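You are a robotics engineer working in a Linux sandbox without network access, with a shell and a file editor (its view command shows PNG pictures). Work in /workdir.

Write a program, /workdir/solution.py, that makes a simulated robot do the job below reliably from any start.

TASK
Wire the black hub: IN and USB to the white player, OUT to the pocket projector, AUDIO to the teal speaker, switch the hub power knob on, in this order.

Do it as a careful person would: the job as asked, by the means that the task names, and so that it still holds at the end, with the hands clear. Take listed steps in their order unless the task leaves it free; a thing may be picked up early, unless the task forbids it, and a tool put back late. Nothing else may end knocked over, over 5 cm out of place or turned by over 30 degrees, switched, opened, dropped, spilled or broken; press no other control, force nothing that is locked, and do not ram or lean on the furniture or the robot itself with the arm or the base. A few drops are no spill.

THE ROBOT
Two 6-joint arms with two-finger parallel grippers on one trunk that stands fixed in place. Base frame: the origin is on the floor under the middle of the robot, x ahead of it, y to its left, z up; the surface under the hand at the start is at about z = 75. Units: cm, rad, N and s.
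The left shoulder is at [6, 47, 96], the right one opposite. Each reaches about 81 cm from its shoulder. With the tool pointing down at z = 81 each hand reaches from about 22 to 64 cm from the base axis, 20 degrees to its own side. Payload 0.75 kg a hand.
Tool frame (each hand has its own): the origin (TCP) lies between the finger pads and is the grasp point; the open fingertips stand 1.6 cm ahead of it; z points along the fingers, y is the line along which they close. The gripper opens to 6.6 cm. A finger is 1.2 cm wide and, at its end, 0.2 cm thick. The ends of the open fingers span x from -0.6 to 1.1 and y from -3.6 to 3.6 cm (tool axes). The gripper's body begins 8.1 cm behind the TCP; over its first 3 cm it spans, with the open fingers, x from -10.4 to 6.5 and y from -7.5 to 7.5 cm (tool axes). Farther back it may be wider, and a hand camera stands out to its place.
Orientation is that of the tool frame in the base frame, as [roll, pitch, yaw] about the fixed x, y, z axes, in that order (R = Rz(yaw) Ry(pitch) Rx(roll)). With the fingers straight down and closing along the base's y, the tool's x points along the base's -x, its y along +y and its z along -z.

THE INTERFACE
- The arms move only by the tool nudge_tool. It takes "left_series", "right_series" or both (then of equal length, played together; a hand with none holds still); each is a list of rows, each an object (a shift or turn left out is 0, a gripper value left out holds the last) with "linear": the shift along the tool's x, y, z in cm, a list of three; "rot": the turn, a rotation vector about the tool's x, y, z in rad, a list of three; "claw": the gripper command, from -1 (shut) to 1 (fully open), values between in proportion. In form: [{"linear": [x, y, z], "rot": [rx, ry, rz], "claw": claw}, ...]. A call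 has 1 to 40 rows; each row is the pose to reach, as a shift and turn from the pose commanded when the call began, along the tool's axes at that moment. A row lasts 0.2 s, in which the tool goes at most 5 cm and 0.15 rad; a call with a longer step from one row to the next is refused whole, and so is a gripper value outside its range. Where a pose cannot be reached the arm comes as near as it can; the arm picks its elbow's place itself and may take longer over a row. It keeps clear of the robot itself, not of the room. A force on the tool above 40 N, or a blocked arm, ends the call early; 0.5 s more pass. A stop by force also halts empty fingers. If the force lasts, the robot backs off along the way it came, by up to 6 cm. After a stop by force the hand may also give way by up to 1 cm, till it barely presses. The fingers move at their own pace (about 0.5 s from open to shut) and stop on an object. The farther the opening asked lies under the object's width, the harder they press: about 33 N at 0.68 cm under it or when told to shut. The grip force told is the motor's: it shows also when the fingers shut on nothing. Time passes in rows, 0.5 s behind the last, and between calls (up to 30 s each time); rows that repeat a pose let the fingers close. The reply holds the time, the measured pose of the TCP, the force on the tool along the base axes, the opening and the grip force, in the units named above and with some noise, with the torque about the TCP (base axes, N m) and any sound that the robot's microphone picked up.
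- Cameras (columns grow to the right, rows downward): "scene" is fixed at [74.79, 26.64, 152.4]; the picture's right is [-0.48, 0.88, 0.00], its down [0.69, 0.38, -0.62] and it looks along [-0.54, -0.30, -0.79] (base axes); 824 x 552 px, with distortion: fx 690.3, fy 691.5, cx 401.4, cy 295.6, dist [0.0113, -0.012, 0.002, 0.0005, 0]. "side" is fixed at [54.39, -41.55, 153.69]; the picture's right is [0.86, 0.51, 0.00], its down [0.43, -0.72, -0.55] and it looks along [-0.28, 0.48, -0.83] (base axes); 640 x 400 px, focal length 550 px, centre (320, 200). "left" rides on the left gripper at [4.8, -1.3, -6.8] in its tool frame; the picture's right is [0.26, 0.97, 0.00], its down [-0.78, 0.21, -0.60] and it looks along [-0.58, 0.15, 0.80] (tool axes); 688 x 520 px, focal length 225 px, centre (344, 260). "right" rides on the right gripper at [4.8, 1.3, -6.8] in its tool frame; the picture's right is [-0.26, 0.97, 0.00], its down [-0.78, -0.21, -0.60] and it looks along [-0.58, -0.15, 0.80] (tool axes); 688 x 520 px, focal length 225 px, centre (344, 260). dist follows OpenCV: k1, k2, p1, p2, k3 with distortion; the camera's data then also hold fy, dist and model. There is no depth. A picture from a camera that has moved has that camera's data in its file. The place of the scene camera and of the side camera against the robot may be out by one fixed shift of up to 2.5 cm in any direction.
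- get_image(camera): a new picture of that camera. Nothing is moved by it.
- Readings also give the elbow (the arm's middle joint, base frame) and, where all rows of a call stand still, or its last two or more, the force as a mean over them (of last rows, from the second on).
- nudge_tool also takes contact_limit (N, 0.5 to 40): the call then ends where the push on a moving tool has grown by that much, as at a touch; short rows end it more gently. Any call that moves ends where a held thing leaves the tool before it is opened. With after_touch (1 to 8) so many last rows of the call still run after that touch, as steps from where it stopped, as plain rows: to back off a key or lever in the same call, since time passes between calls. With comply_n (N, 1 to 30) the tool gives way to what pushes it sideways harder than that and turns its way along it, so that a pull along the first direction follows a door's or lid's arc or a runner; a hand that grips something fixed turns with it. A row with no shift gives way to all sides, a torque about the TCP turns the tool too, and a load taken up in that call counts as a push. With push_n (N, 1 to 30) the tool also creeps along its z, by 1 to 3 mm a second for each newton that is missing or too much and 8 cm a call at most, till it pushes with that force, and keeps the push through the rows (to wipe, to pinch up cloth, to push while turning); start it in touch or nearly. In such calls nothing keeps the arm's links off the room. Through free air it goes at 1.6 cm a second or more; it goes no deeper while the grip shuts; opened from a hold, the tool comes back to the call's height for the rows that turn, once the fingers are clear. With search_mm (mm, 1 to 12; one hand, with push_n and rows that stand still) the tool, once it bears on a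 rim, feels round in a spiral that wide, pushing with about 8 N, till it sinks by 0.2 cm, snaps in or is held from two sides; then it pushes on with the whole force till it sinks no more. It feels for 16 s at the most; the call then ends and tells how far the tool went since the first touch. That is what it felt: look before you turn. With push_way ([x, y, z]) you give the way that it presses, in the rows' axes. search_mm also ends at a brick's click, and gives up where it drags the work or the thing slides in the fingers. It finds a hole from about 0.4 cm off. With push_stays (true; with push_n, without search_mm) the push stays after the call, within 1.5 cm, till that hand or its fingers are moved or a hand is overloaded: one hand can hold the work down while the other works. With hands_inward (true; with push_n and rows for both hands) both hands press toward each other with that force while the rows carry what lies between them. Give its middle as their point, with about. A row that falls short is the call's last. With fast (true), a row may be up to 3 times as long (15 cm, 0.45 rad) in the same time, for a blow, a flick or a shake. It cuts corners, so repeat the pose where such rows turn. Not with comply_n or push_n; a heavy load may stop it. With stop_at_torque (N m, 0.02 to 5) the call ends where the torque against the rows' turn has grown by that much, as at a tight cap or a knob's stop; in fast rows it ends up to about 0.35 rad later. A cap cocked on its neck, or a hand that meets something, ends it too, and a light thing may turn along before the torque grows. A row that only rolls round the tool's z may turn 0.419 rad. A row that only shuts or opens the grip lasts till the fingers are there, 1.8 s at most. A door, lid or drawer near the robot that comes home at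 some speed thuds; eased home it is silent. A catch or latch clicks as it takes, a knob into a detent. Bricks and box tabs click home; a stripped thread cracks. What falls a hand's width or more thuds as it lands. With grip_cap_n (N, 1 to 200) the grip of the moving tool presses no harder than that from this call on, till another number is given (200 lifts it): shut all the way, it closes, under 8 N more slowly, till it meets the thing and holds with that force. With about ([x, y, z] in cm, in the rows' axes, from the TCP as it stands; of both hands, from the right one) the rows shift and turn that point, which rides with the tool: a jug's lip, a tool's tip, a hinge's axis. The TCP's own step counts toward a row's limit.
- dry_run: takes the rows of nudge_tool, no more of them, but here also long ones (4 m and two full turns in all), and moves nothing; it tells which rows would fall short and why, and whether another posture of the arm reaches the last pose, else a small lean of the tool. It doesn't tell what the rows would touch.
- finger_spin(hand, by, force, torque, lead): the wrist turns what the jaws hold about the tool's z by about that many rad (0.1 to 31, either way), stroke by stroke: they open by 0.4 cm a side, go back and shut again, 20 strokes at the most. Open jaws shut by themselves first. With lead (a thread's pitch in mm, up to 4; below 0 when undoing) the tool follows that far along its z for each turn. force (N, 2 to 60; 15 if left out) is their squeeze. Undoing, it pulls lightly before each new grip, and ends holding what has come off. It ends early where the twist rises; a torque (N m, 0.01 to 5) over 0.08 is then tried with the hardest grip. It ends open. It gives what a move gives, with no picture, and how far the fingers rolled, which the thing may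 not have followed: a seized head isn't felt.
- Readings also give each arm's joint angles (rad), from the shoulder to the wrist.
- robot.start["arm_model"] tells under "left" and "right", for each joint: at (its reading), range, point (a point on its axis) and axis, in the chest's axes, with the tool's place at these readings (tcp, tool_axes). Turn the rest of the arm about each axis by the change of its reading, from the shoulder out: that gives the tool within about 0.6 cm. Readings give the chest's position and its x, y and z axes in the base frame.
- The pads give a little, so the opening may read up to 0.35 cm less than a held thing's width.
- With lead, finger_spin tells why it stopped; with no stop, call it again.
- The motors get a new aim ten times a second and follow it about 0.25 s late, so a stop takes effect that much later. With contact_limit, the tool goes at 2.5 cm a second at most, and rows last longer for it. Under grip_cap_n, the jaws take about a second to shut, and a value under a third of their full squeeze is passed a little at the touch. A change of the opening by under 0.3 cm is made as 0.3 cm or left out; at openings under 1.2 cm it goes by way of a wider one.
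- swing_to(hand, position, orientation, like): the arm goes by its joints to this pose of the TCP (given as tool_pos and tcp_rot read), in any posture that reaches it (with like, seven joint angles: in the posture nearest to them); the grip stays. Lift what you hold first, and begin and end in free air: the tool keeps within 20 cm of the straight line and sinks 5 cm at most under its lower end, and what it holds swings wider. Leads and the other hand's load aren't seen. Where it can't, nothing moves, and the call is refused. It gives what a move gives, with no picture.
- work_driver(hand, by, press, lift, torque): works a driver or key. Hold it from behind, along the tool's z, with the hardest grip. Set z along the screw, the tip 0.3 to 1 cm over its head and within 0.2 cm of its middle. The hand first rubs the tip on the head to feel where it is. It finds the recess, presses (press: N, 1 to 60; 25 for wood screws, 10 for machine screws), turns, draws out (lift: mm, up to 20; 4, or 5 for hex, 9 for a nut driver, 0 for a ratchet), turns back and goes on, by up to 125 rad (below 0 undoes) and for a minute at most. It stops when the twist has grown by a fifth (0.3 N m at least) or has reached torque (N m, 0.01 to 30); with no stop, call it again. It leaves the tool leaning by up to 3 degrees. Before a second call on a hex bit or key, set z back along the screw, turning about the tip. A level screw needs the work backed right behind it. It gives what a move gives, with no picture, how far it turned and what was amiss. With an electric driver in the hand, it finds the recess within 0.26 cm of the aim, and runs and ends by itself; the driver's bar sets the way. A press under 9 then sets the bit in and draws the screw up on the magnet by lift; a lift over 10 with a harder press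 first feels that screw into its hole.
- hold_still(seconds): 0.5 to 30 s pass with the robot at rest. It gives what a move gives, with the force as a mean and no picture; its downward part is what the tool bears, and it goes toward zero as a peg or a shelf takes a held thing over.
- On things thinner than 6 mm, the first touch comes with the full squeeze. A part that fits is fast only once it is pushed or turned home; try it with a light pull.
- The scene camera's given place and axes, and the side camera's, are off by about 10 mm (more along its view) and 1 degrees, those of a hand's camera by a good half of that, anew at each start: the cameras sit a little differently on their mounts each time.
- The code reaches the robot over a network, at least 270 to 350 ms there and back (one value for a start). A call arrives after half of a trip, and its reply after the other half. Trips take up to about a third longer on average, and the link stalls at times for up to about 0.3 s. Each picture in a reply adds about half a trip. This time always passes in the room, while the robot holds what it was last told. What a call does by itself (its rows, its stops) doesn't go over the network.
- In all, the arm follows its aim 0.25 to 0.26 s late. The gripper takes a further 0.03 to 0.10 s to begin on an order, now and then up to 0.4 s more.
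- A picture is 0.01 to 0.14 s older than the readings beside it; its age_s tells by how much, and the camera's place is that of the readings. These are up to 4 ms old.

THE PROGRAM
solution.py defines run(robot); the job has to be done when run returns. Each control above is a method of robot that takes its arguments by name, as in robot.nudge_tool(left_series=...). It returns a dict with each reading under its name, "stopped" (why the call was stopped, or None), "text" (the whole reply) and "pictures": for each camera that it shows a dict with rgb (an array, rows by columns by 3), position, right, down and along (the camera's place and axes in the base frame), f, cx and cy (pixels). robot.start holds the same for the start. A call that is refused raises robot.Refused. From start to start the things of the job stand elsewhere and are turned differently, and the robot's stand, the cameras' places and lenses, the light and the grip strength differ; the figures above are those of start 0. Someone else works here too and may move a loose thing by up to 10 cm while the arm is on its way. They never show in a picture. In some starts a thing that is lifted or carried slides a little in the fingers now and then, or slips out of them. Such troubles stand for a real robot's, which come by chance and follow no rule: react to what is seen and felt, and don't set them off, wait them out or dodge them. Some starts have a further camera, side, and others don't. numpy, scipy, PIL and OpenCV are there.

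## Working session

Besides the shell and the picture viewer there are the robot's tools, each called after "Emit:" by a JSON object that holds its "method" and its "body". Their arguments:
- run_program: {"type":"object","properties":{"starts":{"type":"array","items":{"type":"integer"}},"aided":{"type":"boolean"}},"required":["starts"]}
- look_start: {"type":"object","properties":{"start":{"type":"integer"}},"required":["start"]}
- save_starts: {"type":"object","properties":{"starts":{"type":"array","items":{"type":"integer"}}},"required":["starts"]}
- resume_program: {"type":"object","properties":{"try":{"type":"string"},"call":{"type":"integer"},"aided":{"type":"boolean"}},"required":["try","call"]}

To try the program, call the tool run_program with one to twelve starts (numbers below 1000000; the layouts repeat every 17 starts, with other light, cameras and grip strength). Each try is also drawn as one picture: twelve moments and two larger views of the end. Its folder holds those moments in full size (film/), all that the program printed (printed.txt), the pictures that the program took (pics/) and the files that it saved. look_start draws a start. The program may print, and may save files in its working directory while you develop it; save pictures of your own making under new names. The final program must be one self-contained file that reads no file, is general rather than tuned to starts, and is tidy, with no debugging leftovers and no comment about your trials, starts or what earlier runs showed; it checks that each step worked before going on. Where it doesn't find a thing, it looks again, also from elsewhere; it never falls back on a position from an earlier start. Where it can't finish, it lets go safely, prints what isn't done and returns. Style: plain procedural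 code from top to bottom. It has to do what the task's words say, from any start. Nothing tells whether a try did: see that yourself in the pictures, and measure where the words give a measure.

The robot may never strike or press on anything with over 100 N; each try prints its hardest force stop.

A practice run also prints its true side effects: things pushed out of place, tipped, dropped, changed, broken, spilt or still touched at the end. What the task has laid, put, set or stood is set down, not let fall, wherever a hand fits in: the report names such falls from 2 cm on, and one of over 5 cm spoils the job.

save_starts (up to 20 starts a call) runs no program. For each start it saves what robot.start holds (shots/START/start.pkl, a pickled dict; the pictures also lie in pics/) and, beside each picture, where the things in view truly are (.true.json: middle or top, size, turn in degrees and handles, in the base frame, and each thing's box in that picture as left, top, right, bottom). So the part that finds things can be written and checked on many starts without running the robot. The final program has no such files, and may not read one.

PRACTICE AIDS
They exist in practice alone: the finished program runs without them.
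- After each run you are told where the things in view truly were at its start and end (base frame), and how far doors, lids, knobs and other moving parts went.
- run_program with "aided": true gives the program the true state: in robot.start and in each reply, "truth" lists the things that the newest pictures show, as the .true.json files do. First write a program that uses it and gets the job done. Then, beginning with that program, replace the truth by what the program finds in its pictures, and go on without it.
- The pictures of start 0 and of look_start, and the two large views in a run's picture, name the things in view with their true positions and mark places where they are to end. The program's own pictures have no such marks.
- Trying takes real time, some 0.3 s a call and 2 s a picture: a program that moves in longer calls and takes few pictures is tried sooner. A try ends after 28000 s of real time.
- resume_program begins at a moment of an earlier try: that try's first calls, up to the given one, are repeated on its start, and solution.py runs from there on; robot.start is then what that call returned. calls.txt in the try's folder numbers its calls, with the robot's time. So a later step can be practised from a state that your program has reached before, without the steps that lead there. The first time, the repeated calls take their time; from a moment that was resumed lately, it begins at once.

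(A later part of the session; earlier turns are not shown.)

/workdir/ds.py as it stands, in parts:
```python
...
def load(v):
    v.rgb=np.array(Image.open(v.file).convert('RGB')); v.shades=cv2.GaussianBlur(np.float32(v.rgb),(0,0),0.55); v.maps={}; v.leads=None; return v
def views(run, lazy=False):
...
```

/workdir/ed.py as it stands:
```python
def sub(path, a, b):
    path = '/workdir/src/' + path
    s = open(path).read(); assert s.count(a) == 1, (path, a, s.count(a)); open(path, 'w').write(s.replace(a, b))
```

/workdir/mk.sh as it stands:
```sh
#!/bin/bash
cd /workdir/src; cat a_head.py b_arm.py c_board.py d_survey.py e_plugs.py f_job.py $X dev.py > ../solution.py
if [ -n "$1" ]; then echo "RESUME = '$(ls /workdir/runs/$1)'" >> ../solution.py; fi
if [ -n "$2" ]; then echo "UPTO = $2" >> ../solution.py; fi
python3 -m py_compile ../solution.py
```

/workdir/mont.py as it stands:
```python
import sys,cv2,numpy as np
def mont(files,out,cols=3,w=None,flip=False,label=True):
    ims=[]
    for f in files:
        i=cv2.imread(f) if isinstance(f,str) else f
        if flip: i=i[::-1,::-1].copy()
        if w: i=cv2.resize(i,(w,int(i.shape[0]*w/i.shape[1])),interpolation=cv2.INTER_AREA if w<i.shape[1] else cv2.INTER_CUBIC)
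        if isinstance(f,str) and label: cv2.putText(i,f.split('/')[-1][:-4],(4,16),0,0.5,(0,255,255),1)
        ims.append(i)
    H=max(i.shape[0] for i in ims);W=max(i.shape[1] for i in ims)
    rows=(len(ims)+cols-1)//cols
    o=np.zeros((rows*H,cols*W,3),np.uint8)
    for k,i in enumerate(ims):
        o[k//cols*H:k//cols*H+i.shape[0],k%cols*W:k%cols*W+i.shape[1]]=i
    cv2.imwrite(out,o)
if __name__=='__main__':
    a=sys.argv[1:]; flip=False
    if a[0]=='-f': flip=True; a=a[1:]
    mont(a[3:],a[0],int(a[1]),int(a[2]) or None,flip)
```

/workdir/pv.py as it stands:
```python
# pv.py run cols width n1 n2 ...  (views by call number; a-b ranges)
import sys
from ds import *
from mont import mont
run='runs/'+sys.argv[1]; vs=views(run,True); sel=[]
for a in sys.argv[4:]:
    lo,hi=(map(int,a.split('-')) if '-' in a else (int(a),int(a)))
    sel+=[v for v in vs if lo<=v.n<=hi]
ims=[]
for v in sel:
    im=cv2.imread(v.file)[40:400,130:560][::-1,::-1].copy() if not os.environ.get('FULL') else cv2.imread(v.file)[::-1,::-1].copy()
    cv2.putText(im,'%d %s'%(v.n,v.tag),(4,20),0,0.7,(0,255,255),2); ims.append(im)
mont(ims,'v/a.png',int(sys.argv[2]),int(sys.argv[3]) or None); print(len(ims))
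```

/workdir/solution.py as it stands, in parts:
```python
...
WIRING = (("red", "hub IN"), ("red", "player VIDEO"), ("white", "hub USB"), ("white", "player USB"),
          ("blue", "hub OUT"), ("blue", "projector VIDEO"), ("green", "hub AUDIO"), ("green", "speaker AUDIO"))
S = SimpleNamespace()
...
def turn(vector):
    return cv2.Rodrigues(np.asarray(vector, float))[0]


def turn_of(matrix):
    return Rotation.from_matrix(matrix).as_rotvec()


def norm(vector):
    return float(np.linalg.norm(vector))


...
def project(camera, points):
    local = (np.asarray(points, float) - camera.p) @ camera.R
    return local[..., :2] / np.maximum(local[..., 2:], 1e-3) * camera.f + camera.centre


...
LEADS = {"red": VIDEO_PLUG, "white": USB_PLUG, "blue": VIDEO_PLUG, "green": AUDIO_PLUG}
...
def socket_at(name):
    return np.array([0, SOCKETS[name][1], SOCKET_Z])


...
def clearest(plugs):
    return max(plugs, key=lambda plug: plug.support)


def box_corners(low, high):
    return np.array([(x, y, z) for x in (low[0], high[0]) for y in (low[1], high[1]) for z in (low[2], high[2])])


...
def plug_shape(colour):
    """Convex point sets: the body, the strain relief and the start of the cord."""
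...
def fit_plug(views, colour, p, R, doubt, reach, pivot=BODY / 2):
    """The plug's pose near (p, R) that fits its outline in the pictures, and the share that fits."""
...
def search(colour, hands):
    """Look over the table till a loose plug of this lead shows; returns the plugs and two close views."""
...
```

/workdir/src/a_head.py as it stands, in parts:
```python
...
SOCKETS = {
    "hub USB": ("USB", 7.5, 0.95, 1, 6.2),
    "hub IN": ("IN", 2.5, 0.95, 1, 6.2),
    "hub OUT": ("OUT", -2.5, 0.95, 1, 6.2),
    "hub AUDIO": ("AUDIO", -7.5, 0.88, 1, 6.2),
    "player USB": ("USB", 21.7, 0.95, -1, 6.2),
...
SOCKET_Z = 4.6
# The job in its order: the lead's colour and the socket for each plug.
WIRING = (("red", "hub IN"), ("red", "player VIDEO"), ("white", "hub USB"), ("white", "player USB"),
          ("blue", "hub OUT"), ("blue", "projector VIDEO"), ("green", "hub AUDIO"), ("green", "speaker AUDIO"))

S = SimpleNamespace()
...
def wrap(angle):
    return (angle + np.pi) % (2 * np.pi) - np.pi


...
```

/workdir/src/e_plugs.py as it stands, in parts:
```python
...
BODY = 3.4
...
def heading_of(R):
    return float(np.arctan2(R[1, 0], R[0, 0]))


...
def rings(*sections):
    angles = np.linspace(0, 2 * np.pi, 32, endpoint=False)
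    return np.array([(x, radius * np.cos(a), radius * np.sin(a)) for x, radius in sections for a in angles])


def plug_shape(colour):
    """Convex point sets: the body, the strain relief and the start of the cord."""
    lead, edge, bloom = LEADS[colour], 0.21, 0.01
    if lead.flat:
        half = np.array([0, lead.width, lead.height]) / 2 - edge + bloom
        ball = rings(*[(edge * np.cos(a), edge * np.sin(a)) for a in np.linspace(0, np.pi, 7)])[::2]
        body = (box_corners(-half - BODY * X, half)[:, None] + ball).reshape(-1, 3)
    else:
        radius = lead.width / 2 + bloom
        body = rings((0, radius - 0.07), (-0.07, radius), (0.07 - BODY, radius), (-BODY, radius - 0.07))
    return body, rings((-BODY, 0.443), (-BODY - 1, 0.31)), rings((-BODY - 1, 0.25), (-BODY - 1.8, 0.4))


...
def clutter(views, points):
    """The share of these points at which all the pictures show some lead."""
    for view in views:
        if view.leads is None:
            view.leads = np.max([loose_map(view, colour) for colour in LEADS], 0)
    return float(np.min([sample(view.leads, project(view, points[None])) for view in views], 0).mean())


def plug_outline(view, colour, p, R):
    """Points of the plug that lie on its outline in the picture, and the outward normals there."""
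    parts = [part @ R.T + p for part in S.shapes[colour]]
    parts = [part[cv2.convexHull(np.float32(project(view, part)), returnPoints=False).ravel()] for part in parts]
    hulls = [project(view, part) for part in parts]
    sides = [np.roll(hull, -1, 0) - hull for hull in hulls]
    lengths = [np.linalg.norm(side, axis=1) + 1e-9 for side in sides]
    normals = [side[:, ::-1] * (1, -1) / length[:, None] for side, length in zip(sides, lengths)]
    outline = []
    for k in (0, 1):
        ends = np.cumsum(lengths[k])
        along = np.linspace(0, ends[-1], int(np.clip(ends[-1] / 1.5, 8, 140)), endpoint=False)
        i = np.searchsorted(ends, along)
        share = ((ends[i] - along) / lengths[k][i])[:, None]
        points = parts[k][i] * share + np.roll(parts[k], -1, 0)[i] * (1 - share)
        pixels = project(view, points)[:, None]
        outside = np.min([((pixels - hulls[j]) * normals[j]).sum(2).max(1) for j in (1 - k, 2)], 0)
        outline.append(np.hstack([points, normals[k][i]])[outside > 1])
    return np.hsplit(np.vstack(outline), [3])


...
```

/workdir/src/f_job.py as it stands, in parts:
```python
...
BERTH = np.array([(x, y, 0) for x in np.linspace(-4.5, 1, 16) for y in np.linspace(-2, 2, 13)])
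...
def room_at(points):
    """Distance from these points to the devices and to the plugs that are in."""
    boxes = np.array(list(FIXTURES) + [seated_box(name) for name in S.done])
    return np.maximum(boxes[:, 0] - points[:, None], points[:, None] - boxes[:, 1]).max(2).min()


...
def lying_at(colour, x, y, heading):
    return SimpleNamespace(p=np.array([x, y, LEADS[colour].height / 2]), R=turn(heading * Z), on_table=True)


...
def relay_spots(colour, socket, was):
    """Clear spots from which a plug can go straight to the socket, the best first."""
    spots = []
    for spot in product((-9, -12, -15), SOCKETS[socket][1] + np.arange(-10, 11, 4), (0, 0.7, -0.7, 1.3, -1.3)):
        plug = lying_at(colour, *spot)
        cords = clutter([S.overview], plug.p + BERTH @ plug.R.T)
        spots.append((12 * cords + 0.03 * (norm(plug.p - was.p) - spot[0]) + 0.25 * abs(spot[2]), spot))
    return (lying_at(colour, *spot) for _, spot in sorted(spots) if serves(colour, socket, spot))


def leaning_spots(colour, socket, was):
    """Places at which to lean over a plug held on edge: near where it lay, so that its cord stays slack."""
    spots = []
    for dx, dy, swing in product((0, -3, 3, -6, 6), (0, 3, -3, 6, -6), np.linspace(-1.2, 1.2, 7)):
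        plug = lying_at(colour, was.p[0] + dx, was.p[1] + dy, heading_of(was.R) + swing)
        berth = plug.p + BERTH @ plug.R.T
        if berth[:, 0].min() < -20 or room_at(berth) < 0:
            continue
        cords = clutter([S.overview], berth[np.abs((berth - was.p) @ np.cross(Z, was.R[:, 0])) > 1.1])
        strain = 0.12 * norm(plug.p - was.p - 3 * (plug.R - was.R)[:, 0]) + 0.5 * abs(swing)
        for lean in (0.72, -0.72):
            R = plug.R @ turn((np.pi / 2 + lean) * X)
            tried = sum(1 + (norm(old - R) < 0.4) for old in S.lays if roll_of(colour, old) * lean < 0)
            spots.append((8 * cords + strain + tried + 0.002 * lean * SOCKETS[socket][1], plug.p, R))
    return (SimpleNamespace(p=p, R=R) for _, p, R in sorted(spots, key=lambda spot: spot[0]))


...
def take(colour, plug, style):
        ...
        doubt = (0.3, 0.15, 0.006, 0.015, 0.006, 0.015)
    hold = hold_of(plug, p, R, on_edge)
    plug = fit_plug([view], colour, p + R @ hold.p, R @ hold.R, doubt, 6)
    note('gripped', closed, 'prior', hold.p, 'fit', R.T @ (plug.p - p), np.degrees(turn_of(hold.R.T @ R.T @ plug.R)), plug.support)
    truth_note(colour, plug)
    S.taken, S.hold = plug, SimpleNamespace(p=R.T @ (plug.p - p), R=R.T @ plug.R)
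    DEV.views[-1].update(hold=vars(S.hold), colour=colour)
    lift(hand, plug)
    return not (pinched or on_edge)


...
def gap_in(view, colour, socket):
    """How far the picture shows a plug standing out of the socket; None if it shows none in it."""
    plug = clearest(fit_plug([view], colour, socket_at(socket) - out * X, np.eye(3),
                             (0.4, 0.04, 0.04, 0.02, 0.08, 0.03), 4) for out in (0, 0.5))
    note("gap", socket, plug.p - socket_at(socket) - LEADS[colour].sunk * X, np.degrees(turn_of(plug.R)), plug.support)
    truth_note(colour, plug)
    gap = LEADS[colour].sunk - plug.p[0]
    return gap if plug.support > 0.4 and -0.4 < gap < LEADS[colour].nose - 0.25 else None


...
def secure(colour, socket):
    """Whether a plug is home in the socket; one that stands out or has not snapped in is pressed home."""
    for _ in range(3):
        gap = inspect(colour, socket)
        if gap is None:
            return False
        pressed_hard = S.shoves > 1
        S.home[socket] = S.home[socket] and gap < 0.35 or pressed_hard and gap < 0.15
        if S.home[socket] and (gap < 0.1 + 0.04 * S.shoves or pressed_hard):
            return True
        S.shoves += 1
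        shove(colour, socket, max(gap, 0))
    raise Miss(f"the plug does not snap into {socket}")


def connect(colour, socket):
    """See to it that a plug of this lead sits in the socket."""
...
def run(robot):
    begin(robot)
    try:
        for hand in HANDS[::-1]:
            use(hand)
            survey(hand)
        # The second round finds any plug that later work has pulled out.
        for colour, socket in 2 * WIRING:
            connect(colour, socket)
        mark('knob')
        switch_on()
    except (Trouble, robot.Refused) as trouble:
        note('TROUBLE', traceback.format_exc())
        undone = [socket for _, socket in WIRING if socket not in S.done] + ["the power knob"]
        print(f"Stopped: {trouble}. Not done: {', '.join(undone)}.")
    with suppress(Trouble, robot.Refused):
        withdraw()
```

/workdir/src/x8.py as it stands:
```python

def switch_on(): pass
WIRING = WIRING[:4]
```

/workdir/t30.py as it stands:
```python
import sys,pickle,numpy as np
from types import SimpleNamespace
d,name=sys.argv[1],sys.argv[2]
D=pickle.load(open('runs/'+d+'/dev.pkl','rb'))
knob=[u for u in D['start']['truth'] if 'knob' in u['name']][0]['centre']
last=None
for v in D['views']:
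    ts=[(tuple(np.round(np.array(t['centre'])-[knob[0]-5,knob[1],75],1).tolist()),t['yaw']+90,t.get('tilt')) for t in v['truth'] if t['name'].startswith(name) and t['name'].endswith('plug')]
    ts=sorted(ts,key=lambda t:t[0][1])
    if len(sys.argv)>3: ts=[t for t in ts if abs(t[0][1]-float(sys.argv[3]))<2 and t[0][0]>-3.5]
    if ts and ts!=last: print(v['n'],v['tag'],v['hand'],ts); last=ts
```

View /workdir/v/a.png

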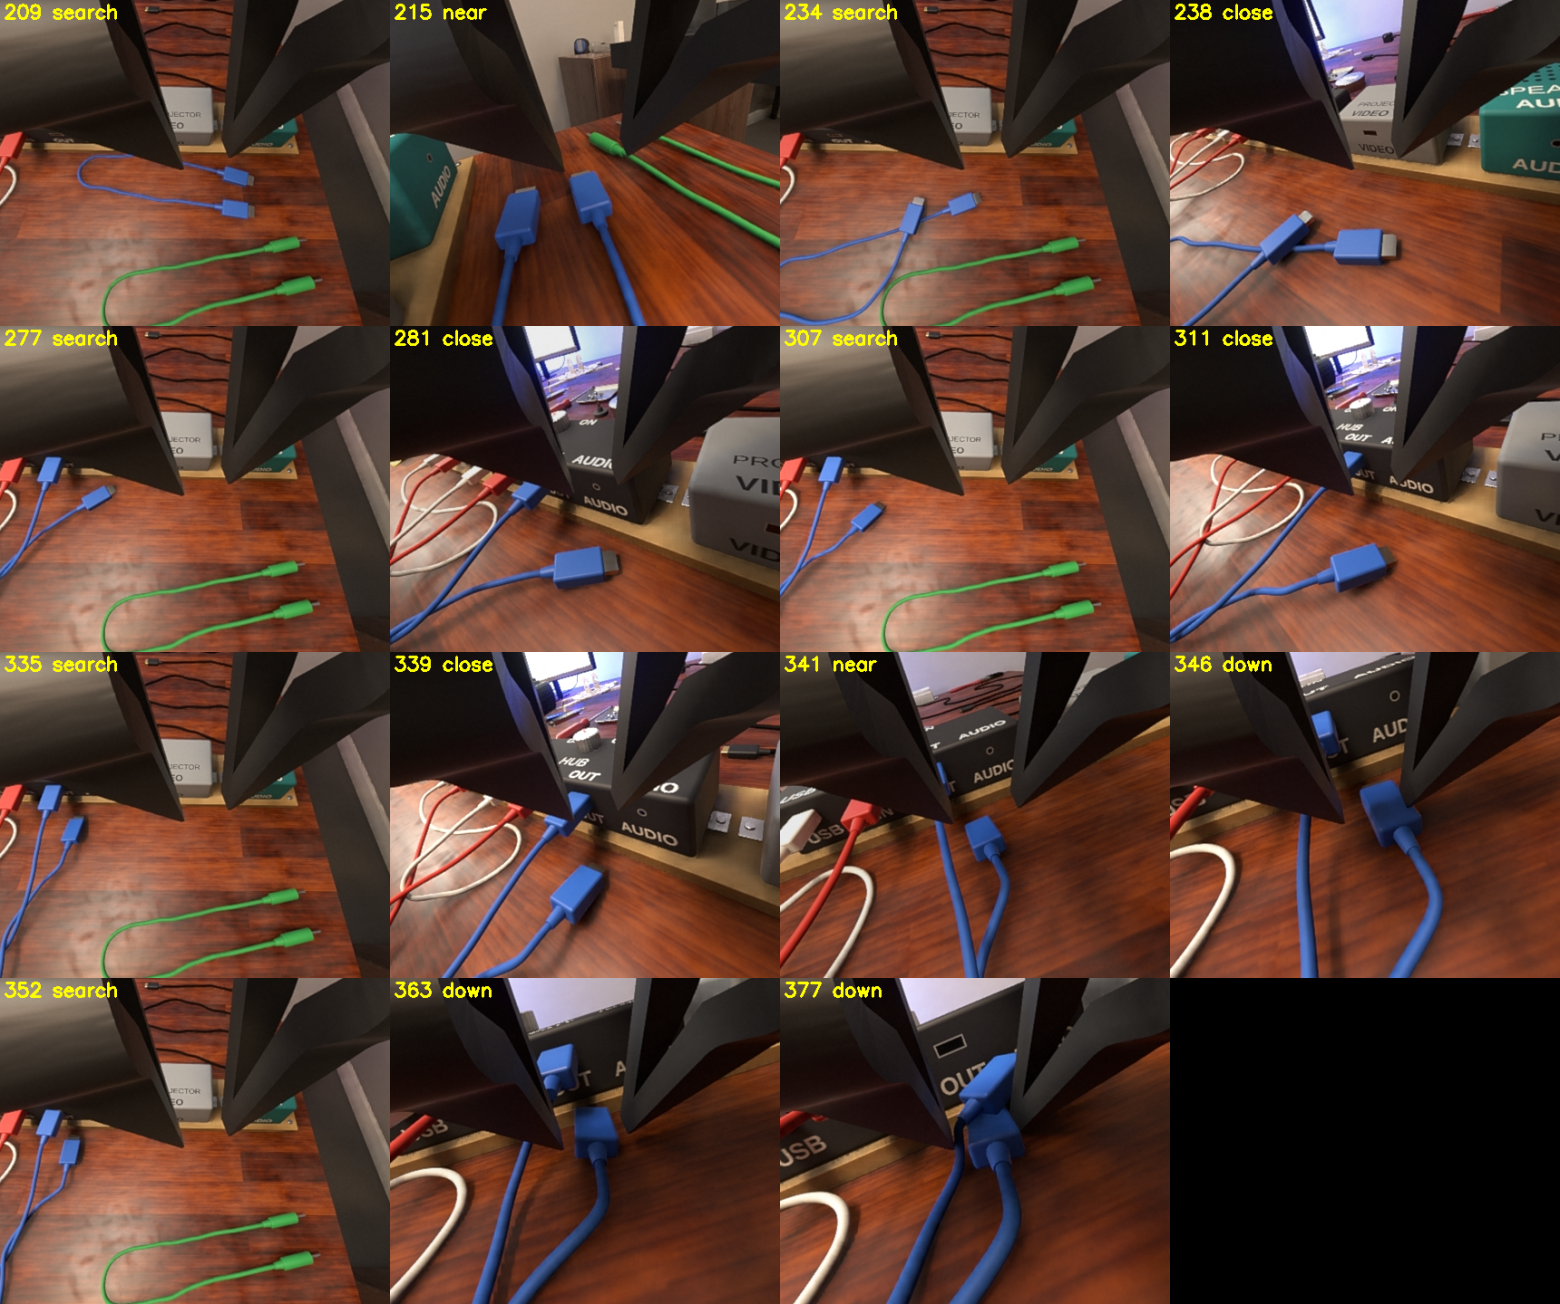

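```bash
cd /workdir; cat > t32.py <<'EOF'
import sys,re
from ds import *
from solution import *
S.shapes={c:plug_shape(c) for c in LEADS}; S.done=[]
col={s:c for c,s in WIRING}
rows=[]
for d in sorted(glob.glob('runs/031_start*')+glob.glob('runs/019_start24*')+['runs/030_start253']):
    L=open(d+'/notes.txt').read(); vs={v.n:v for v in views(d,True)}
    for m in re.finditer(r'^(\d+) \S+ gap (\w+ \w+) .*est-true \[(\S+) (\S+) (\S+)\] yaw (\S+) tilt (\S+)',L,re.M):
        v=vs.get(int(m[1])); s=m[2]; c=col[s]
        if v is None or v.tag!='inspect': continue
        load(v)
        a=clearest(fit_plug([v],c,socket_at(s)-o*X,np.eye(3),(0.4,0.04,0.04,0.02,0.08,0.03),4) for o in (0,0.5))
        b=clearest(fit_plug([v],c,socket_at(s)-o*X,np.eye(3),(0.4,0.02,0.02,0.02,0.08,0.08),4,-0.3) for o in (0,0.5))
        if max(a.support,b.support)<0.4: continue
        tilt=int(m[7]); yaw=int(m[6]); 
        rows.append((d[5:],v.n,s,LEADS[c].sunk-a.p[0],LEADS[c].sunk-b.p[0],np.degrees(turn_of(a.R))[1],np.degrees(turn_of(b.R))[1],90-tilt,np.degrees(turn_of(b.R))[2],(yaw+90)%180-90,a.support,b.support))
A=np.array([r[3:] for r in rows],float)
ok=np.array(['AUDIO' not in r[2] for r in rows])
for k in (ok,~ok):
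    B=A[k]; print(len(B),'gap old',np.percentile(B[:,0],[1,10,50,90,99]),'new',np.percentile(B[:,1],[1,10,50,90,99]))
    print(' pitch err old %.2f new %.2f (true sd %.2f) yaw err %.2f'%(np.std(B[:,2]-B[:,4]),np.std(B[:,3]-B[:,4]),np.std(B[:,4]),np.std(B[:,5]-B[:,6])),np.mean(B[:,3]-B[:,4]))
for r in rows:
    if max(r[3],r[4])>0.08 or abs(r[7])>2 or abs(r[6])>3: print('%s %d %-16s gap %.2f %.2f pitch %.1f %.1f true %d yaw %.1f true %d sup %.2f %.2f'%r)
EOF
python3 t32.py
```

```text
241 gap old [-0.06 -0.03  0.    0.05  0.32] new [-0.07 -0.03  0.01  0.06  0.41]
 pitch err old 1.60 new 1.21 (true sd 1.34) yaw err 0.35 0.2053485540899309
80 gap old [-0.07 -0.03  0.02  0.1   0.26] new [-0.09 -0.06 -0.    0.08  0.25]
 pitch err old 0.92 new 0.70 (true sd 0.59) yaw err 0.47 -1.8217403928282145
019_start240 418 speaker AUDIO    gap 0.14 0.12 pitch -1.1 -0.9 true 1 yaw -0.6 true 0 sup 0.98 0.97
019_start240 443 player USB       gap 0.02 0.06 pitch 2.8 3.2 true 1 yaw -0.3 true 0 sup 0.99 0.99
019_start241 77 hub IN           gap 0.07 0.03 pitch -2.6 -2.1 true -3 yaw 0.1 true 0 sup 1.00 1.00
019_start243 225 player USB       gap 0.02 0.09 pitch 5.1 5.2 true 0 yaw -0.5 true 0 sup 0.98 0.97
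019_start243 483 speaker AUDIO    gap 0.18 0.17 pitch -0.5 -1.0 true 1 yaw -0.5 true -1 sup 0.97 0.98
019_start243 508 player USB       gap -0.01 0.05 pitch 4.9 4.9 true 0 yaw -0.4 true 0 sup 0.98 0.98
019_start246 422 player USB       gap 0.06 0.09 pitch 2.0 2.0 true 0 yaw -0.5 true 0 sup 1.00 1.00
019_start249 213 player USB       gap -0.02 0.02 pitch 2.4 3.1 true 1 yaw -0.3 true 0 sup 0.99 0.99
019_start249 405 speaker AUDIO    gap 0.10 0.08 pitch -1.1 -1.2 true 0 yaw -1.1 true -1 sup 1.00 0.99
019_start249 414 player USB       gap 0.02 0.07 pitch 2.8 3.5 true 0 yaw -0.0 true 0 sup 0.98 0.98
019_start249 423 speaker AUDIO    gap 0.09 0.06 pitch -0.6 -1.8 true 0 yaw -1.3 true -1 sup 0.98 0.98
030_start253 391 player USB       gap 0.54 0.56 pitch 0.8 4.2 true 7 yaw -6.3 true -6 sup 0.26 1.00
030_start253 393 player USB       gap 0.52 0.55 pitch -2.4 5.8 true 7 yaw -6.9 true -6 sup 0.27 0.97
030_start253 395 player USB       gap 0.41 0.53 pitch 3.3 5.0 true 7 yaw -5.6 true -6 sup 1.00 1.00
030_start253 412 player USB       gap 0.17 0.21 pitch 1.4 2.2 true 3 yaw -4.9 true -5 sup 1.00 1.00
030_start253 427 player USB       gap 0.01 0.05 pitch 2.6 3.1 true 2 yaw -0.9 true -1 sup 1.00 1.00
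031_start255 382 speaker AUDIO    gap 0.18 0.16 pitch -1.0 -1.3 true 1 yaw -0.7 true 0 sup 1.00 0.98
031_start255 409 hub OUT          gap 0.10 0.10 pitch -0.4 -0.4 true 0 yaw -0.1 true 0 sup 1.00 1.00
031_start255 426 hub OUT          gap 0.13 0.12 pitch -0.4 -0.7 true -2 yaw -2.5 true -3 sup 0.98 0.98
031_start257 327 player USB       gap 0.02 0.06 pitch 3.7 4.1 true 2 yaw -0.3 true 0 sup 1.00 1.00
031_start257 514 player USB       gap 0.02 0.08 pitch 3.9 4.7 true 2 yaw -0.3 true 0 sup 1.00 1.00
031_start258 393 player VIDEO     gap 0.13 0.12 pitch 0.8 -0.7 true -3 yaw 1.1 true 2 sup 1.00 1.00
031_start258 409 player VIDEO     gap 0.15 0.11 pitch -1.7 -2.8 true -6 yaw -0.3 true 0 sup 1.00 1.00
031_start258 425 player VIDEO     gap 0.20 0.17 pitch -0.2 -2.1 true -6 yaw 1.5 true 2 sup 1.00 1.00
031_start259 118 player VIDEO     gap -0.04 -0.03 pitch 0.6 0.3 true 3 yaw -0.9 true -1 sup 1.00 1.00
031_start260 412 speaker AUDIO    gap 0.09 0.07 pitch -0.5 -1.0 true 1 yaw -0.8 true 0 sup 0.98 0.98
031_start260 430 speaker AUDIO    gap 0.08 0.06 pitch -1.2 -1.8 true 1 yaw -0.8 true 0 sup 0.98 0.99
031_start263 107 hub IN           gap -0.03 -0.03 pitch -0.3 0.3 true 3 yaw 0.7 true 0 sup 1.00 1.00
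031_start264 561 speaker AUDIO    gap 0.18 0.17 pitch -0.8 -1.1 true 1 yaw -0.3 true 0 sup 0.99 0.97
031_start264 577 speaker AUDIO    gap 0.08 0.06 pitch -1.1 -1.7 true 0 yaw -0.2 true 0 sup 0.97 0.97
031_start264 579 hub IN           gap 0.06 0.12 pitch 4.4 3.7 true 0 yaw -1.0 true -1 sup 0.45 0.52
031_start270 601 speaker AUDIO    gap 0.10 0.08 pitch -0.7 -1.1 true 1 yaw -0.2 true 0 sup 0.98 0.99
031_start277 228 player USB       gap -0.02 0.03 pitch 3.9 4.1 true 2 yaw -0.3 true 0 sup 1.00 1.00
031_start277 423 speaker AUDIO    gap 0.57 0.56 pitch -0.1 -1.7 true 0 yaw -2.1 true -1 sup 1.00 1.00
031_start277 449 player USB       gap -0.05 -0.01 pitch 2.3 3.0 true 2 yaw -0.4 true 0 sup 0.99 0.99
031_start277 451 hub OUT          gap 0.08 0.08 pitch 0.2 0.4 true 0 yaw 1.1 true 1 sup 1.00 1.00
031_start280 244 hub OUT          gap -0.03 -0.01 pitch 0.8 1.7 true 3 yaw 0.1 true 0 sup 0.89 0.90
031_start280 390 player USB       gap 0.04 0.09 pitch 2.8 3.3 true 2 yaw -0.8 true 0 sup 1.00 0.99
031_start287 448 speaker AUDIO    gap 0.13 0.12 pitch 0.2 -0.9 true 0 yaw -1.6 true -1 sup 0.98 0.98
031_start287 464 speaker AUDIO    gap 0.11 0.09 pitch -0.1 -1.4 true -1 yaw -0.8 true 0 sup 0.98 0.96
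031_start287 482 speaker AUDIO    gap 0.10 0.09 pitch -0.4 -0.5 true -1 yaw -0.5 true 0 sup 0.97 0.96
```

```bash
cd /workdir; grep -vE "glide|register|off \[|press |place |TEXT stops" runs/031_start264/notes.txt | awk '$1>=186 && $1<=256' | cut -c1-200; python3 t30.py 031_start264 white | awk '$1>=196 && $1<=256' | cut -c1-150; python3 pv.py 031_start264 4 390 200-242
```

```text
187 323s search white ([-5.88 24.62 0.55] rpy [0 0 74] 0.96)
191 330s close white ([-5.81 24.55 0.59] rpy [0 -1 73] 0.93)
191 330s PLAN white player USB direct left [18 0] 1.50 False ([-5.81 24.55 0.59] rpy [0 -1 73] 0.93)
193 338s near ([-5.79 25.07 0.6] rpy [-0 -1 74] 0.69) moved [0.02 0.52 0.01] || est-true [0.33 0.48 -0.12] yaw 74 tilt 94
198 344s down ([-5.74 25.38 0.58] rpy [-0 0 74] 0.60) moved [0.06 0.31 -0.03] || est-true [0.39 0.79 -0.12] yaw 74 tilt 94
200 346s gripped 1.58 prior [-1.31 0 1.92] fit [-1.34 0.02 1.93] [-0.2 0.04 0.83] 0.60 || est-true [0.4 0.9 -0.15] yaw 74 tilt 94
202 350s held [0 0.01 -0.01] [-0 0.4 0.3] 0.66 [0.01 0.02 -0.03] [0 0.6 0.4] 0.65 
204 355s held [-0 0 -0.01] [0 0.3 -0.1] 0.53 [-0.21 -0.03 0.17] [0.1 -4.2 -0.8] 0.56 
206 357s held [-0 0.01 -0.01] [-0.1 0.2 0.2] 0.62 [-0.27 -0.01 0.22] [-0.1 -3.5 -0.2] 0.66 
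222 384s RESULT player USB NO 24 [0.7 0.37 0.05 0.03 0.02 0.01 -0.09 -0.1 -0.3]
224 385s gap player USB [-0.69 0.08 0.07] [0.1 -2.88 0.76] 0.64 || est-true [0.36 0.05 0.18] yaw 0 tilt 107
226 388s held [-0 0.01 0] [-0.1 -0.1 0.6] 0.31 [-0.12 0.02 0.34] [-0.3 -7.7 0.8] 0.40 
236 403s RESULT player USB NO 6 [0.7 0.24 -0.24]
238 404s gap player USB [-0.08 0.06 0.02] [0.04 -0.59 2.57] 0.19 || est-true [0.97 -0.11 -0.3] yaw -1 tilt 106
240 407s held [0 0.04 0.03] [-0.1 -0.8 1] 0.39 [-0.09 0.03 0.31] [-0.3 -6.9 0.8] 0.47 
250 421s RESULT player USB NO 6 [0.67 0.24 -0.26]
252 423s gap player USB [0.02 0.14 0.14] [-0.49 -4.78 -0.09] 0.38 || est-true [1.07 0.04 -0.41] yaw -1 tilt 106
254 426s held [-0 0.02 0.01] [-0.1 -0.2 0.7] 0.37 [-0.13 0.02 0.35] [-0.2 -7.8 0.8] 0.45 
200 gripped left [((-2.0, 7.5, 4.6), 0.0, 89), ((-6.5, 22.8, 0.7), 74.0, 94)]
202 held left [((-2.0, 7.5, 4.6), 0.0, 89), ((-7.3, 20.3, 8.8), 74.0, 94)]
204 held left [((-2.0, 7.5, 4.6), 0.0, 90), ((-5.2, 21.6, 8.6), -1.0, 94)]
206 held left [((-2.0, 7.5, 4.6), 0.0, 90), ((-5.2, 21.5, 4.6), -1.0, 94)]
224 partly left [((-2.0, 7.5, 4.6), 0.0, 90), ((-2.8, 21.7, 4.4), 0.0, 107)]
226 held left [((-2.0, 7.5, 4.6), 0.0, 90), ((-5.4, 21.5, 4.6), 0.0, 107)]
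238 partly left [((-2.0, 7.5, 4.6), 0.0, 91), ((-2.8, 21.8, 4.9), -1.0, 106)]
240 held left [((-2.0, 7.5, 4.6), 0.0, 91), ((-5.3, 21.5, 4.6), -1.0, 107)]
252 partly left [((-2.0, 7.5, 4.6), 0.0, 91), ((-2.8, 21.8, 5.0), -1.0, 106)]
254 held left [((-2.0, 7.5, 4.6), 0.0, 91), ((-5.4, 21.5, 4.7), -1.0, 106)]
8
```

View /workdir/v/a.png

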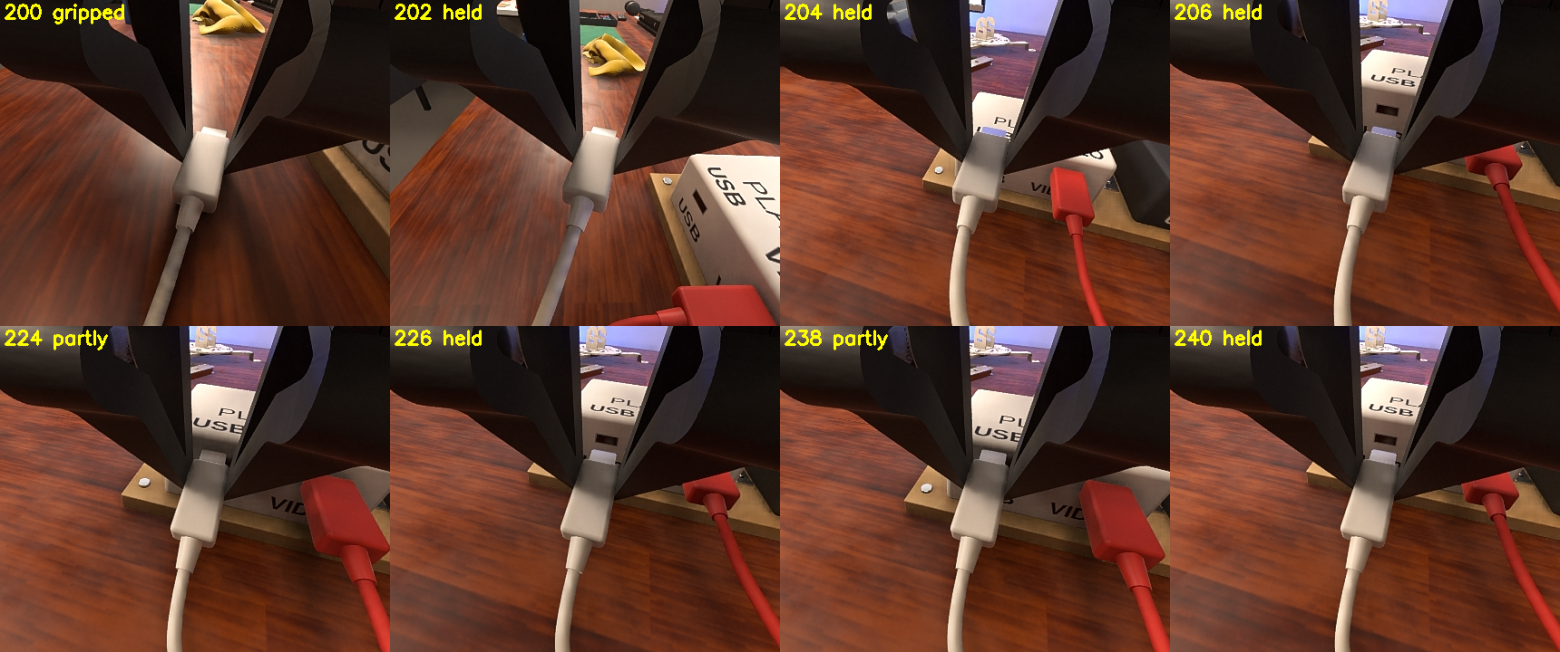

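```bash
cd /workdir; cat > t33.py <<'EOF'
import sys,re
from ds import *
import solution
from solution import *
from scipy.spatial.transform import Rotation
S.shapes={c:plug_shape(c) for c in LEADS}; S.done=[]
old_outline=solution.plug_outline
def mk(w,h,front):
  def outline(view,colour,p,R):
    pts,nrm=old_outline(view,colour,p,R)
    nose=box_corners((0,-w,-h),(front,w,h))@R.T+p
    hull=cv2.convexHull(np.float32(project(view,nose)))
    px=project(view,pts)+1.5*nrm
    keep=np.array([cv2.pointPolygonTest(hull,(float(a),float(b)),True)<-1 for a,b in px])
    return pts[keep],nrm[keep]
  return outline
def nofront(view,colour,p,R):
    pts,nrm=old_outline(view,colour,p,R)
    keep=((pts-p)@R[:,0]<-0.05)|(np.abs((pts-p)@R[:,1])>0.66)
    return pts[keep],nrm[keep]
variants={'old':old_outline,'nose':mk(0.62,0.27,0.9),'nofront':nofront}
res={k:[] for k in variants}
for d in sorted(glob.glob('runs/01[279]_start*')+glob.glob('runs/031_start*')):
    try: L=open(d+'/notes.txt').read().split('\n'); vs=views(d,True)
    except Exception as e: continue
    for l in L:
        m=re.search(r'^(\d+) .*PLAN (white) .*\(\[(\S+) (\S+) (\S+)\] rpy \[(\S+) (\S+) (\S+)\] (\S+)( RAISED)?\)',l)
        if not m or (m[10] and abs(float(m[6]))>10): continue
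        n=int(m[1]); col=m[2]
        seq=[[v for v in vs if v.tag==t and n<v.n<n+12][:1] for t in('near','down')]
        if not all(seq): continue
        seq=[load(s[0]) for s in seq]
        for k,f in variants.items():
            solution.plug_outline=f
            p=np.array([float(m[j]) for j in (3,4,5)]); p[2]=0.55; R=turn(np.radians(float(m[8]))*Z); row=[]
            for v in seq:
                a=fit_plug([v],col,p,R,(0.35,0.35,0.04,0.02,0.025,0.12),8); p,R=a.p,a.R
                c=p+R[:,0]*(0.9-4.4)/2
                ts=[t for t in v.plugs if t[0]==col]
                if not ts: row+=[np.nan]*3; continue
                t=min(ts,key=lambda t:norm(t[1]-c)); e=R.T@(c-t[1]); row+=[e[0],e[1],a.support]
            res[k].append((d[5:],n,*row))
for k,r in res.items():
    A=np.array([x[2:] for x in r],float); A=A[~np.isnan(A).any(1)]
    print(k,len(A))
    for name,j in (('near along',0),('near across',1),('near sup',2),('down along',3),('down across',4),('down sup',5)): print('   ',name,np.percentile(A[:,j],[0,5,25,50,75,95,100]))
for rows in zip(*res.values()):
    if max(abs(r[5]) for r in rows)>0.3: print(rows[0][:2],' | '.join('%.2f %.2f (%.2f)'%(r[2],r[5],r[7]) for r in rows))
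EOF
python3 t33.py
```

```text
old 82
    near along [-0.1  -0.04  0.01  0.06  0.36  0.48  0.6 ]
    near across [-0.1  -0.05 -0.02  0.01  0.03  0.06  0.07]
    near sup [0.61 0.68 0.74 0.79 0.86 0.95 0.97]
    down along [-1.27 -0.08 -0.02  0.01  0.07  0.35  0.84]
    down across [-0.06 -0.03 -0.    0.02  0.05  0.08  0.98]
    down sup [0.24 0.39 0.61 0.7  0.77 0.9  0.96]
nose 82
    near along [-0.11 -0.06 -0.03  0.    0.04  0.1   0.29]
    near across [-0.1  -0.05 -0.02  0.01  0.03  0.06  0.07]
    near sup [0.64 0.77 0.85 0.89 0.92 0.98 1.  ]
    down along [-1.66 -0.09 -0.03 -0.    0.03  0.12  0.35]
    down across [-0.06 -0.03 -0.    0.02  0.04  0.08  0.96]
    down sup [0.17 0.34 0.62 0.7  0.8  0.9  0.97]
nofront 82
    near along [-0.1  -0.04  0.01  0.06  0.36  0.47  0.6 ]
    near across [-0.1  -0.05 -0.02  0.01  0.03  0.06  0.07]
    near sup [0.61 0.68 0.74 0.8  0.87 0.96 1.  ]
    down along [-1.27 -0.08 -0.02  0.01  0.06  0.3   0.42]
    down across [-0.06 -0.03 -0.    0.02  0.05  0.08  0.98]
    down sup [0.24 0.39 0.61 0.7  0.79 0.9  0.96]
('017_start224', 166) 0.43 -0.68 (0.24) | 0.00 -0.87 (0.17) | 0.43 -0.68 (0.24)
('017_start235', 182) 0.42 0.18 (0.34) | -0.03 0.34 (0.41) | 0.42 0.18 (0.34)
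('031_start257', 124) 0.50 0.31 (0.68) | 0.02 0.02 (0.74) | 0.50 0.31 (0.68)
('031_start257', 165) 0.47 0.40 (0.55) | -0.03 0.00 (0.62) | 0.47 0.40 (0.55)
('031_start257', 289) 0.34 0.35 (0.70) | 0.03 0.03 (0.87) | 0.34 0.35 (0.80)
('031_start257', 291) 0.29 0.35 (0.73) | 0.29 0.35 (0.81) | 0.29 0.35 (0.81)
('031_start258', 164) 0.36 -1.27 (0.25) | -0.05 -1.66 (0.23) | 0.36 -1.27 (0.25)
('031_start264', 148) 0.55 0.42 (0.63) | 0.16 0.18 (0.60) | 0.55 0.42 (0.63)
('031_start264', 191) 0.51 0.84 (0.60) | 0.12 0.01 (0.70) | 0.12 0.01 (0.62)
```

```bash
cd /workdir; cp -r src src_bak_031; cat > /tmp/e3.py <<'EOF'
import sys; sys.path.insert(0,'/workdir')
from ed import sub
f='e_plugs.py'
sub(f,'''    """Convex point sets: the body, the strain relief and the start of the cord."""''','''    """Convex point sets: the body, the strain relief, and the parts that only hide their outline."""''')
sub(f,'''    return body, rings((-BODY, 0.443), (-BODY - 1, 0.31)), rings((-BODY - 1, 0.25), (-BODY - 1.8, 0.4))
''','''    parts = [body, rings((-BODY, 0.443), (-BODY - 1, 0.31)), rings((-BODY - 1, 0.25), (-BODY - 1.8, 0.4))]
    # A bright metal nose cannot be told from a white body.
    return parts + [box_corners((-0.1, -0.62, -0.27), (lead.nose, 0.62, 0.27))] * (colour == "white")
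''')
sub(f,'''        outside = np.min([((pixels - hulls[j]) * normals[j]).sum(2).max(1) for j in (1 - k, 2)], 0)
''','''        outside = np.min([((pixels - hulls[j]) * normals[j]).sum(2).max(1) for j in range(len(parts)) if j != k], 0)
''')
EOF
python3 /tmp/e3.py; ./mk.sh; sed -i "s/variants={.*/variants={'now':old_outline}/" t33.py; python3 t33.py; sed -i 's/(0.4,0.02,0.02,0.02,0.08,0.08),4,-0.3/(0.4,0.03,0.03,0.02,0.05,0.08),4,-0.3/' t32.py; python3 t32.py
```

```text
now 82
    near along [-0.1  -0.06 -0.03  0.    0.04  0.1   0.29]
    near across [-0.1  -0.05 -0.02  0.01  0.03  0.06  0.07]
    near sup [0.65 0.77 0.85 0.88 0.92 0.98 1.  ]
    down along [-1.64 -0.09 -0.03 -0.    0.03  0.12  0.36]
    down across [-0.06 -0.03 -0.    0.02  0.04  0.08  0.96]
    down sup [0.17 0.37 0.62 0.7  0.8  0.9  0.97]
('017_start224', 166) 0.00 -0.87 (0.17)
('017_start235', 182) -0.04 0.36 (0.41)
('031_start257', 291) 0.29 0.35 (0.81)
('031_start258', 164) -0.05 -1.64 (0.23)
241 gap old [-0.06 -0.03  0.    0.05  0.2 ] new [-0.06 -0.03  0.01  0.05  0.36]
 pitch err old 1.63 new 1.04 (true sd 1.34) yaw err 0.35 -0.05749469259047172
80 gap old [-0.07 -0.03  0.02  0.1   0.26] new [-0.09 -0.05  0.    0.09  0.26]
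 pitch err old 0.92 new 0.57 (true sd 0.59) yaw err 0.41 -1.0321710718444561
019_start240 418 speaker AUDIO    gap 0.14 0.13 pitch -1.1 -0.4 true 1 yaw -0.5 true 0 sup 0.98 0.97
019_start241 77 hub IN           gap 0.07 0.04 pitch -2.6 -1.4 true -3 yaw -0.2 true 0 sup 1.00 1.00
019_start243 483 speaker AUDIO    gap 0.18 0.18 pitch -0.5 -0.2 true 1 yaw -0.6 true -1 sup 0.97 0.98
019_start249 405 speaker AUDIO    gap 0.10 0.08 pitch -1.1 -0.5 true 0 yaw -0.9 true -1 sup 1.00 0.98
019_start249 423 speaker AUDIO    gap 0.09 0.07 pitch -0.6 -0.7 true 0 yaw -0.9 true -1 sup 0.98 0.98
030_start253 391 player USB       gap 0.20 0.53 pitch 2.1 1.6 true 7 yaw -6.0 true -6 sup 0.23 1.00
030_start253 393 player USB       gap 0.54 0.48 pitch -2.1 3.7 true 7 yaw -7.2 true -6 sup 0.20 0.94
030_start253 395 player USB       gap 0.36 0.47 pitch -1.1 3.0 true 7 yaw -4.6 true -6 sup 0.95 1.00
030_start253 412 player USB       gap 0.17 0.19 pitch -0.8 1.0 true 3 yaw -4.7 true -5 sup 0.83 1.00
031_start255 382 speaker AUDIO    gap 0.18 0.16 pitch -1.0 -0.6 true 1 yaw -0.4 true 0 sup 1.00 0.99
031_start255 409 hub OUT          gap 0.10 0.10 pitch -0.4 -0.1 true 0 yaw 0.0 true 0 sup 1.00 1.00
031_start255 426 hub OUT          gap 0.13 0.12 pitch -0.4 -0.6 true -2 yaw -2.4 true -3 sup 0.98 0.98
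031_start258 393 player VIDEO     gap 0.13 0.13 pitch 0.8 -0.3 true -3 yaw 1.2 true 2 sup 1.00 1.00
031_start258 409 player VIDEO     gap 0.15 0.12 pitch -1.7 -1.3 true -6 yaw -0.4 true 0 sup 1.00 1.00
031_start258 425 player VIDEO     gap 0.20 0.18 pitch -0.2 -1.0 true -6 yaw 1.3 true 2 sup 1.00 1.00
031_start259 118 player VIDEO     gap -0.04 -0.03 pitch 0.6 0.2 true 3 yaw -0.7 true -1 sup 1.00 1.00
031_start260 412 speaker AUDIO    gap 0.09 0.08 pitch -0.5 -0.5 true 1 yaw -0.7 true 0 sup 0.98 0.98
031_start260 430 speaker AUDIO    gap 0.08 0.07 pitch -1.2 -0.7 true 1 yaw -0.7 true 0 sup 0.98 0.98
031_start263 107 hub IN           gap -0.03 -0.03 pitch -0.3 0.1 true 3 yaw 0.6 true 0 sup 1.00 1.00
031_start264 561 speaker AUDIO    gap 0.18 0.17 pitch -0.8 -0.7 true 1 yaw -0.2 true 0 sup 0.99 0.98
031_start264 577 speaker AUDIO    gap 0.08 0.06 pitch -1.1 -0.8 true 0 yaw -0.0 true 0 sup 0.97 0.96
031_start270 601 speaker AUDIO    gap 0.10 0.09 pitch -0.7 -0.5 true 1 yaw -0.2 true 0 sup 0.98 0.99
031_start277 423 speaker AUDIO    gap 0.57 0.56 pitch -0.1 -0.7 true 0 yaw -1.9 true -1 sup 1.00 1.00
031_start277 451 hub OUT          gap 0.08 0.08 pitch 0.2 0.3 true 0 yaw 1.1 true 1 sup 1.00 1.00
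031_start280 244 hub OUT          gap -0.03 -0.01 pitch 0.8 1.1 true 3 yaw 0.0 true 0 sup 0.89 0.89
031_start287 448 speaker AUDIO    gap 0.13 0.12 pitch 0.2 -0.6 true 0 yaw -1.5 true -1 sup 0.98 0.98
031_start287 464 speaker AUDIO    gap 0.11 0.10 pitch -0.1 -0.6 true -1 yaw -0.6 true 0 sup 0.98 0.97
031_start287 482 speaker AUDIO    gap 0.10 0.09 pitch -0.4 -0.4 true -1 yaw -0.4 true 0 sup 0.97 0.96
```

```bash
cd /workdir; cat > /tmp/e4.py <<'EOF'
import sys; sys.path.insert(0,'/workdir')
from ed import sub
f='f_job.py'
sub(f,'''                             (0.4, 0.04, 0.04, 0.02, 0.08, 0.03), 4) for out in (0, 0.5))''',
'''                             (0.4, 0.03, 0.03, 0.02, 0.05, 0.08), 4, -0.3) for out in (0, 0.5))''')
sub(f,'''(gap < 0.1 + 0.04 * S.shoves or pressed_hard)''','''(gap < (0.16 if LEADS[colour].flat else 0.1) + 0.04 * S.shoves or pressed_hard)''')
sub(f,'''    return not (pinched or on_edge)
''','''    return not (on_edge or pinched and not S.lays)
''')
sub(f,'''        if berth[:, 0].min() < -20 or room_at(berth) < 0:''','''        if berth[:, 0].min() < -17 or room_at(berth) < 0:''')
sub(f,'''    """Clear spots from which a plug can go straight to the socket, the best first."""
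    spots = []
    for spot in product((-9, -12, -15), SOCKETS[socket][1] + np.arange(-10, 11, 4), (0, 0.7, -0.7, 1.3, -1.3)):
        plug = lying_at(colour, *spot)
        cords = clutter([S.overview], plug.p + BERTH @ plug.R.T)
        spots.append((12 * cords + 0.03 * (norm(plug.p - was.p) - spot[0]) + 0.25 * abs(spot[2]), spot))
''','''    """Clear spots from which a plug can go straight to the socket; those that bend its cord least come first."""
    spots = []
    for x, y, heading in product((-9, -12, -15), range(-33, 34, 3), np.linspace(-1.35, 1.35, 7)):
        plug, aside = lying_at(colour, x, y, heading), abs(y - SOCKETS[socket][1])
        cords = clutter([S.overview], plug.p + BERTH @ plug.R.T)
        strain = (0.03 * norm(plug.p - was.p) + 0.6 * abs(wrap(heading - heading_of(was.R)))) / (1 + len(S.lays)) ** 2
        if aside < 16:
            spots.append((12 * cords + strain + 0.03 * (aside - x) + 0.25 * abs(heading), (x, y, heading)))
''')
sub(f,'''        # The second round finds any plug that later work has pulled out.
        for colour, socket in 2 * WIRING:
            connect(colour, socket)
''','''        # Going over the sockets again finds any plug that later work has pulled out.
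        for colour, hub_end, far_end in WIRING:
            for socket in (hub_end, far_end, hub_end):
                connect(colour, socket)
        for colour, *sockets in WIRING:
            for socket in sockets:
                connect(colour, socket)
''')
sub(f,'''[socket for _, socket in WIRING if socket not in S.done]''','''[socket for _, *sockets in WIRING for socket in sockets if socket not in S.done]''')
sub(f,''' not in S.done] + ["the power knob"]
        print(f"Stopped: {trouble}. Not done: {', '.join(undone)}.")''',''' not in S.done]
        print(f"Stopped: {trouble}. Not done: {', '.join(undone + ['the power knob'])}.")''')
sub('a_head.py','''# The job in its order: the lead's colour and the socket for each plug.
WIRING = (("red", "hub IN"), ("red", "player VIDEO"), ("white", "hub USB"), ("white", "player USB"),
          ("blue", "hub OUT"), ("blue", "projector VIDEO"), ("green", "hub AUDIO"), ("green", "speaker AUDIO"))
''','''# The job in its order: each lead's colour and its two sockets.
WIRING = (("red", "hub IN", "player VIDEO"), ("white", "hub USB", "player USB"),
          ("blue", "hub OUT", "projector VIDEO"), ("green", "hub AUDIO", "speaker AUDIO"))
''')
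EOF
python3 /tmp/e4.py; printf '\ndef switch_on(): pass\nWIRING = WIRING[:2]\n' > src/x8.py; printf '\ndef switch_on(): pass\nWIRING = WIRING[2:3]\n' > src/x9.py; ls runs/031_start270/mark_blue* runs/031_start287/mark_blue*; X=x9.py ./mk.sh 031_start270/mark_blue_207.pkl
```

```text
runs/031_start270/mark_blue_206.pkl
runs/031_start270/mark_blue_232.pkl
runs/031_start270/mark_blue_272.pkl
runs/031_start270/mark_blue_274.pkl
runs/031_start270/mark_blue_304.pkl
runs/031_start270/mark_blue_333.pkl
runs/031_start270/mark_blue_350.pkl
runs/031_start270/mark_blue_364.pkl
runs/031_start270/mark_blue_402.pkl
runs/031_start270/mark_blue_507.pkl
runs/031_start270/mark_blue_610.pkl
runs/031_start270/mark_blue_640.pkl
runs/031_start270/mark_blue_665.pkl
runs/031_start270/mark_blue_704.pkl
runs/031_start270/mark_blue_728.pkl
runs/031_start270/mark_blue_751.pkl
runs/031_start270/mark_blue_774.pkl
runs/031_start270/mark_blue_797.pkl
runs/031_start270/mark_blue_820.pkl
runs/031_start270/mark_blue_843.pkl
runs/031_start270/mark_blue_872.pkl
runs/031_start270/mark_blue_896.pkl
runs/031_start287/mark_blue_225.pkl
runs/031_start287/mark_blue_251.pkl
runs/031_start287/mark_blue_291.pkl
runs/031_start287/mark_blue_293.pkl
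runs/031_start287/mark_blue_336.pkl
runs/031_start287/mark_blue_473.pkl
runs/031_start287/mark_blue_475.pklls: cannot access '/workdir/runs/031_start270/mark_blue_207.pkl': No such file or directory
```

```bash
cd /workdir; X=x9.py ./mk.sh 031_start270/mark_blue_206.pkl; tail -1 solution.py
```

```text
RESUME = '/workdir/runs/031_start270/mark_blue_206.pkl'
```

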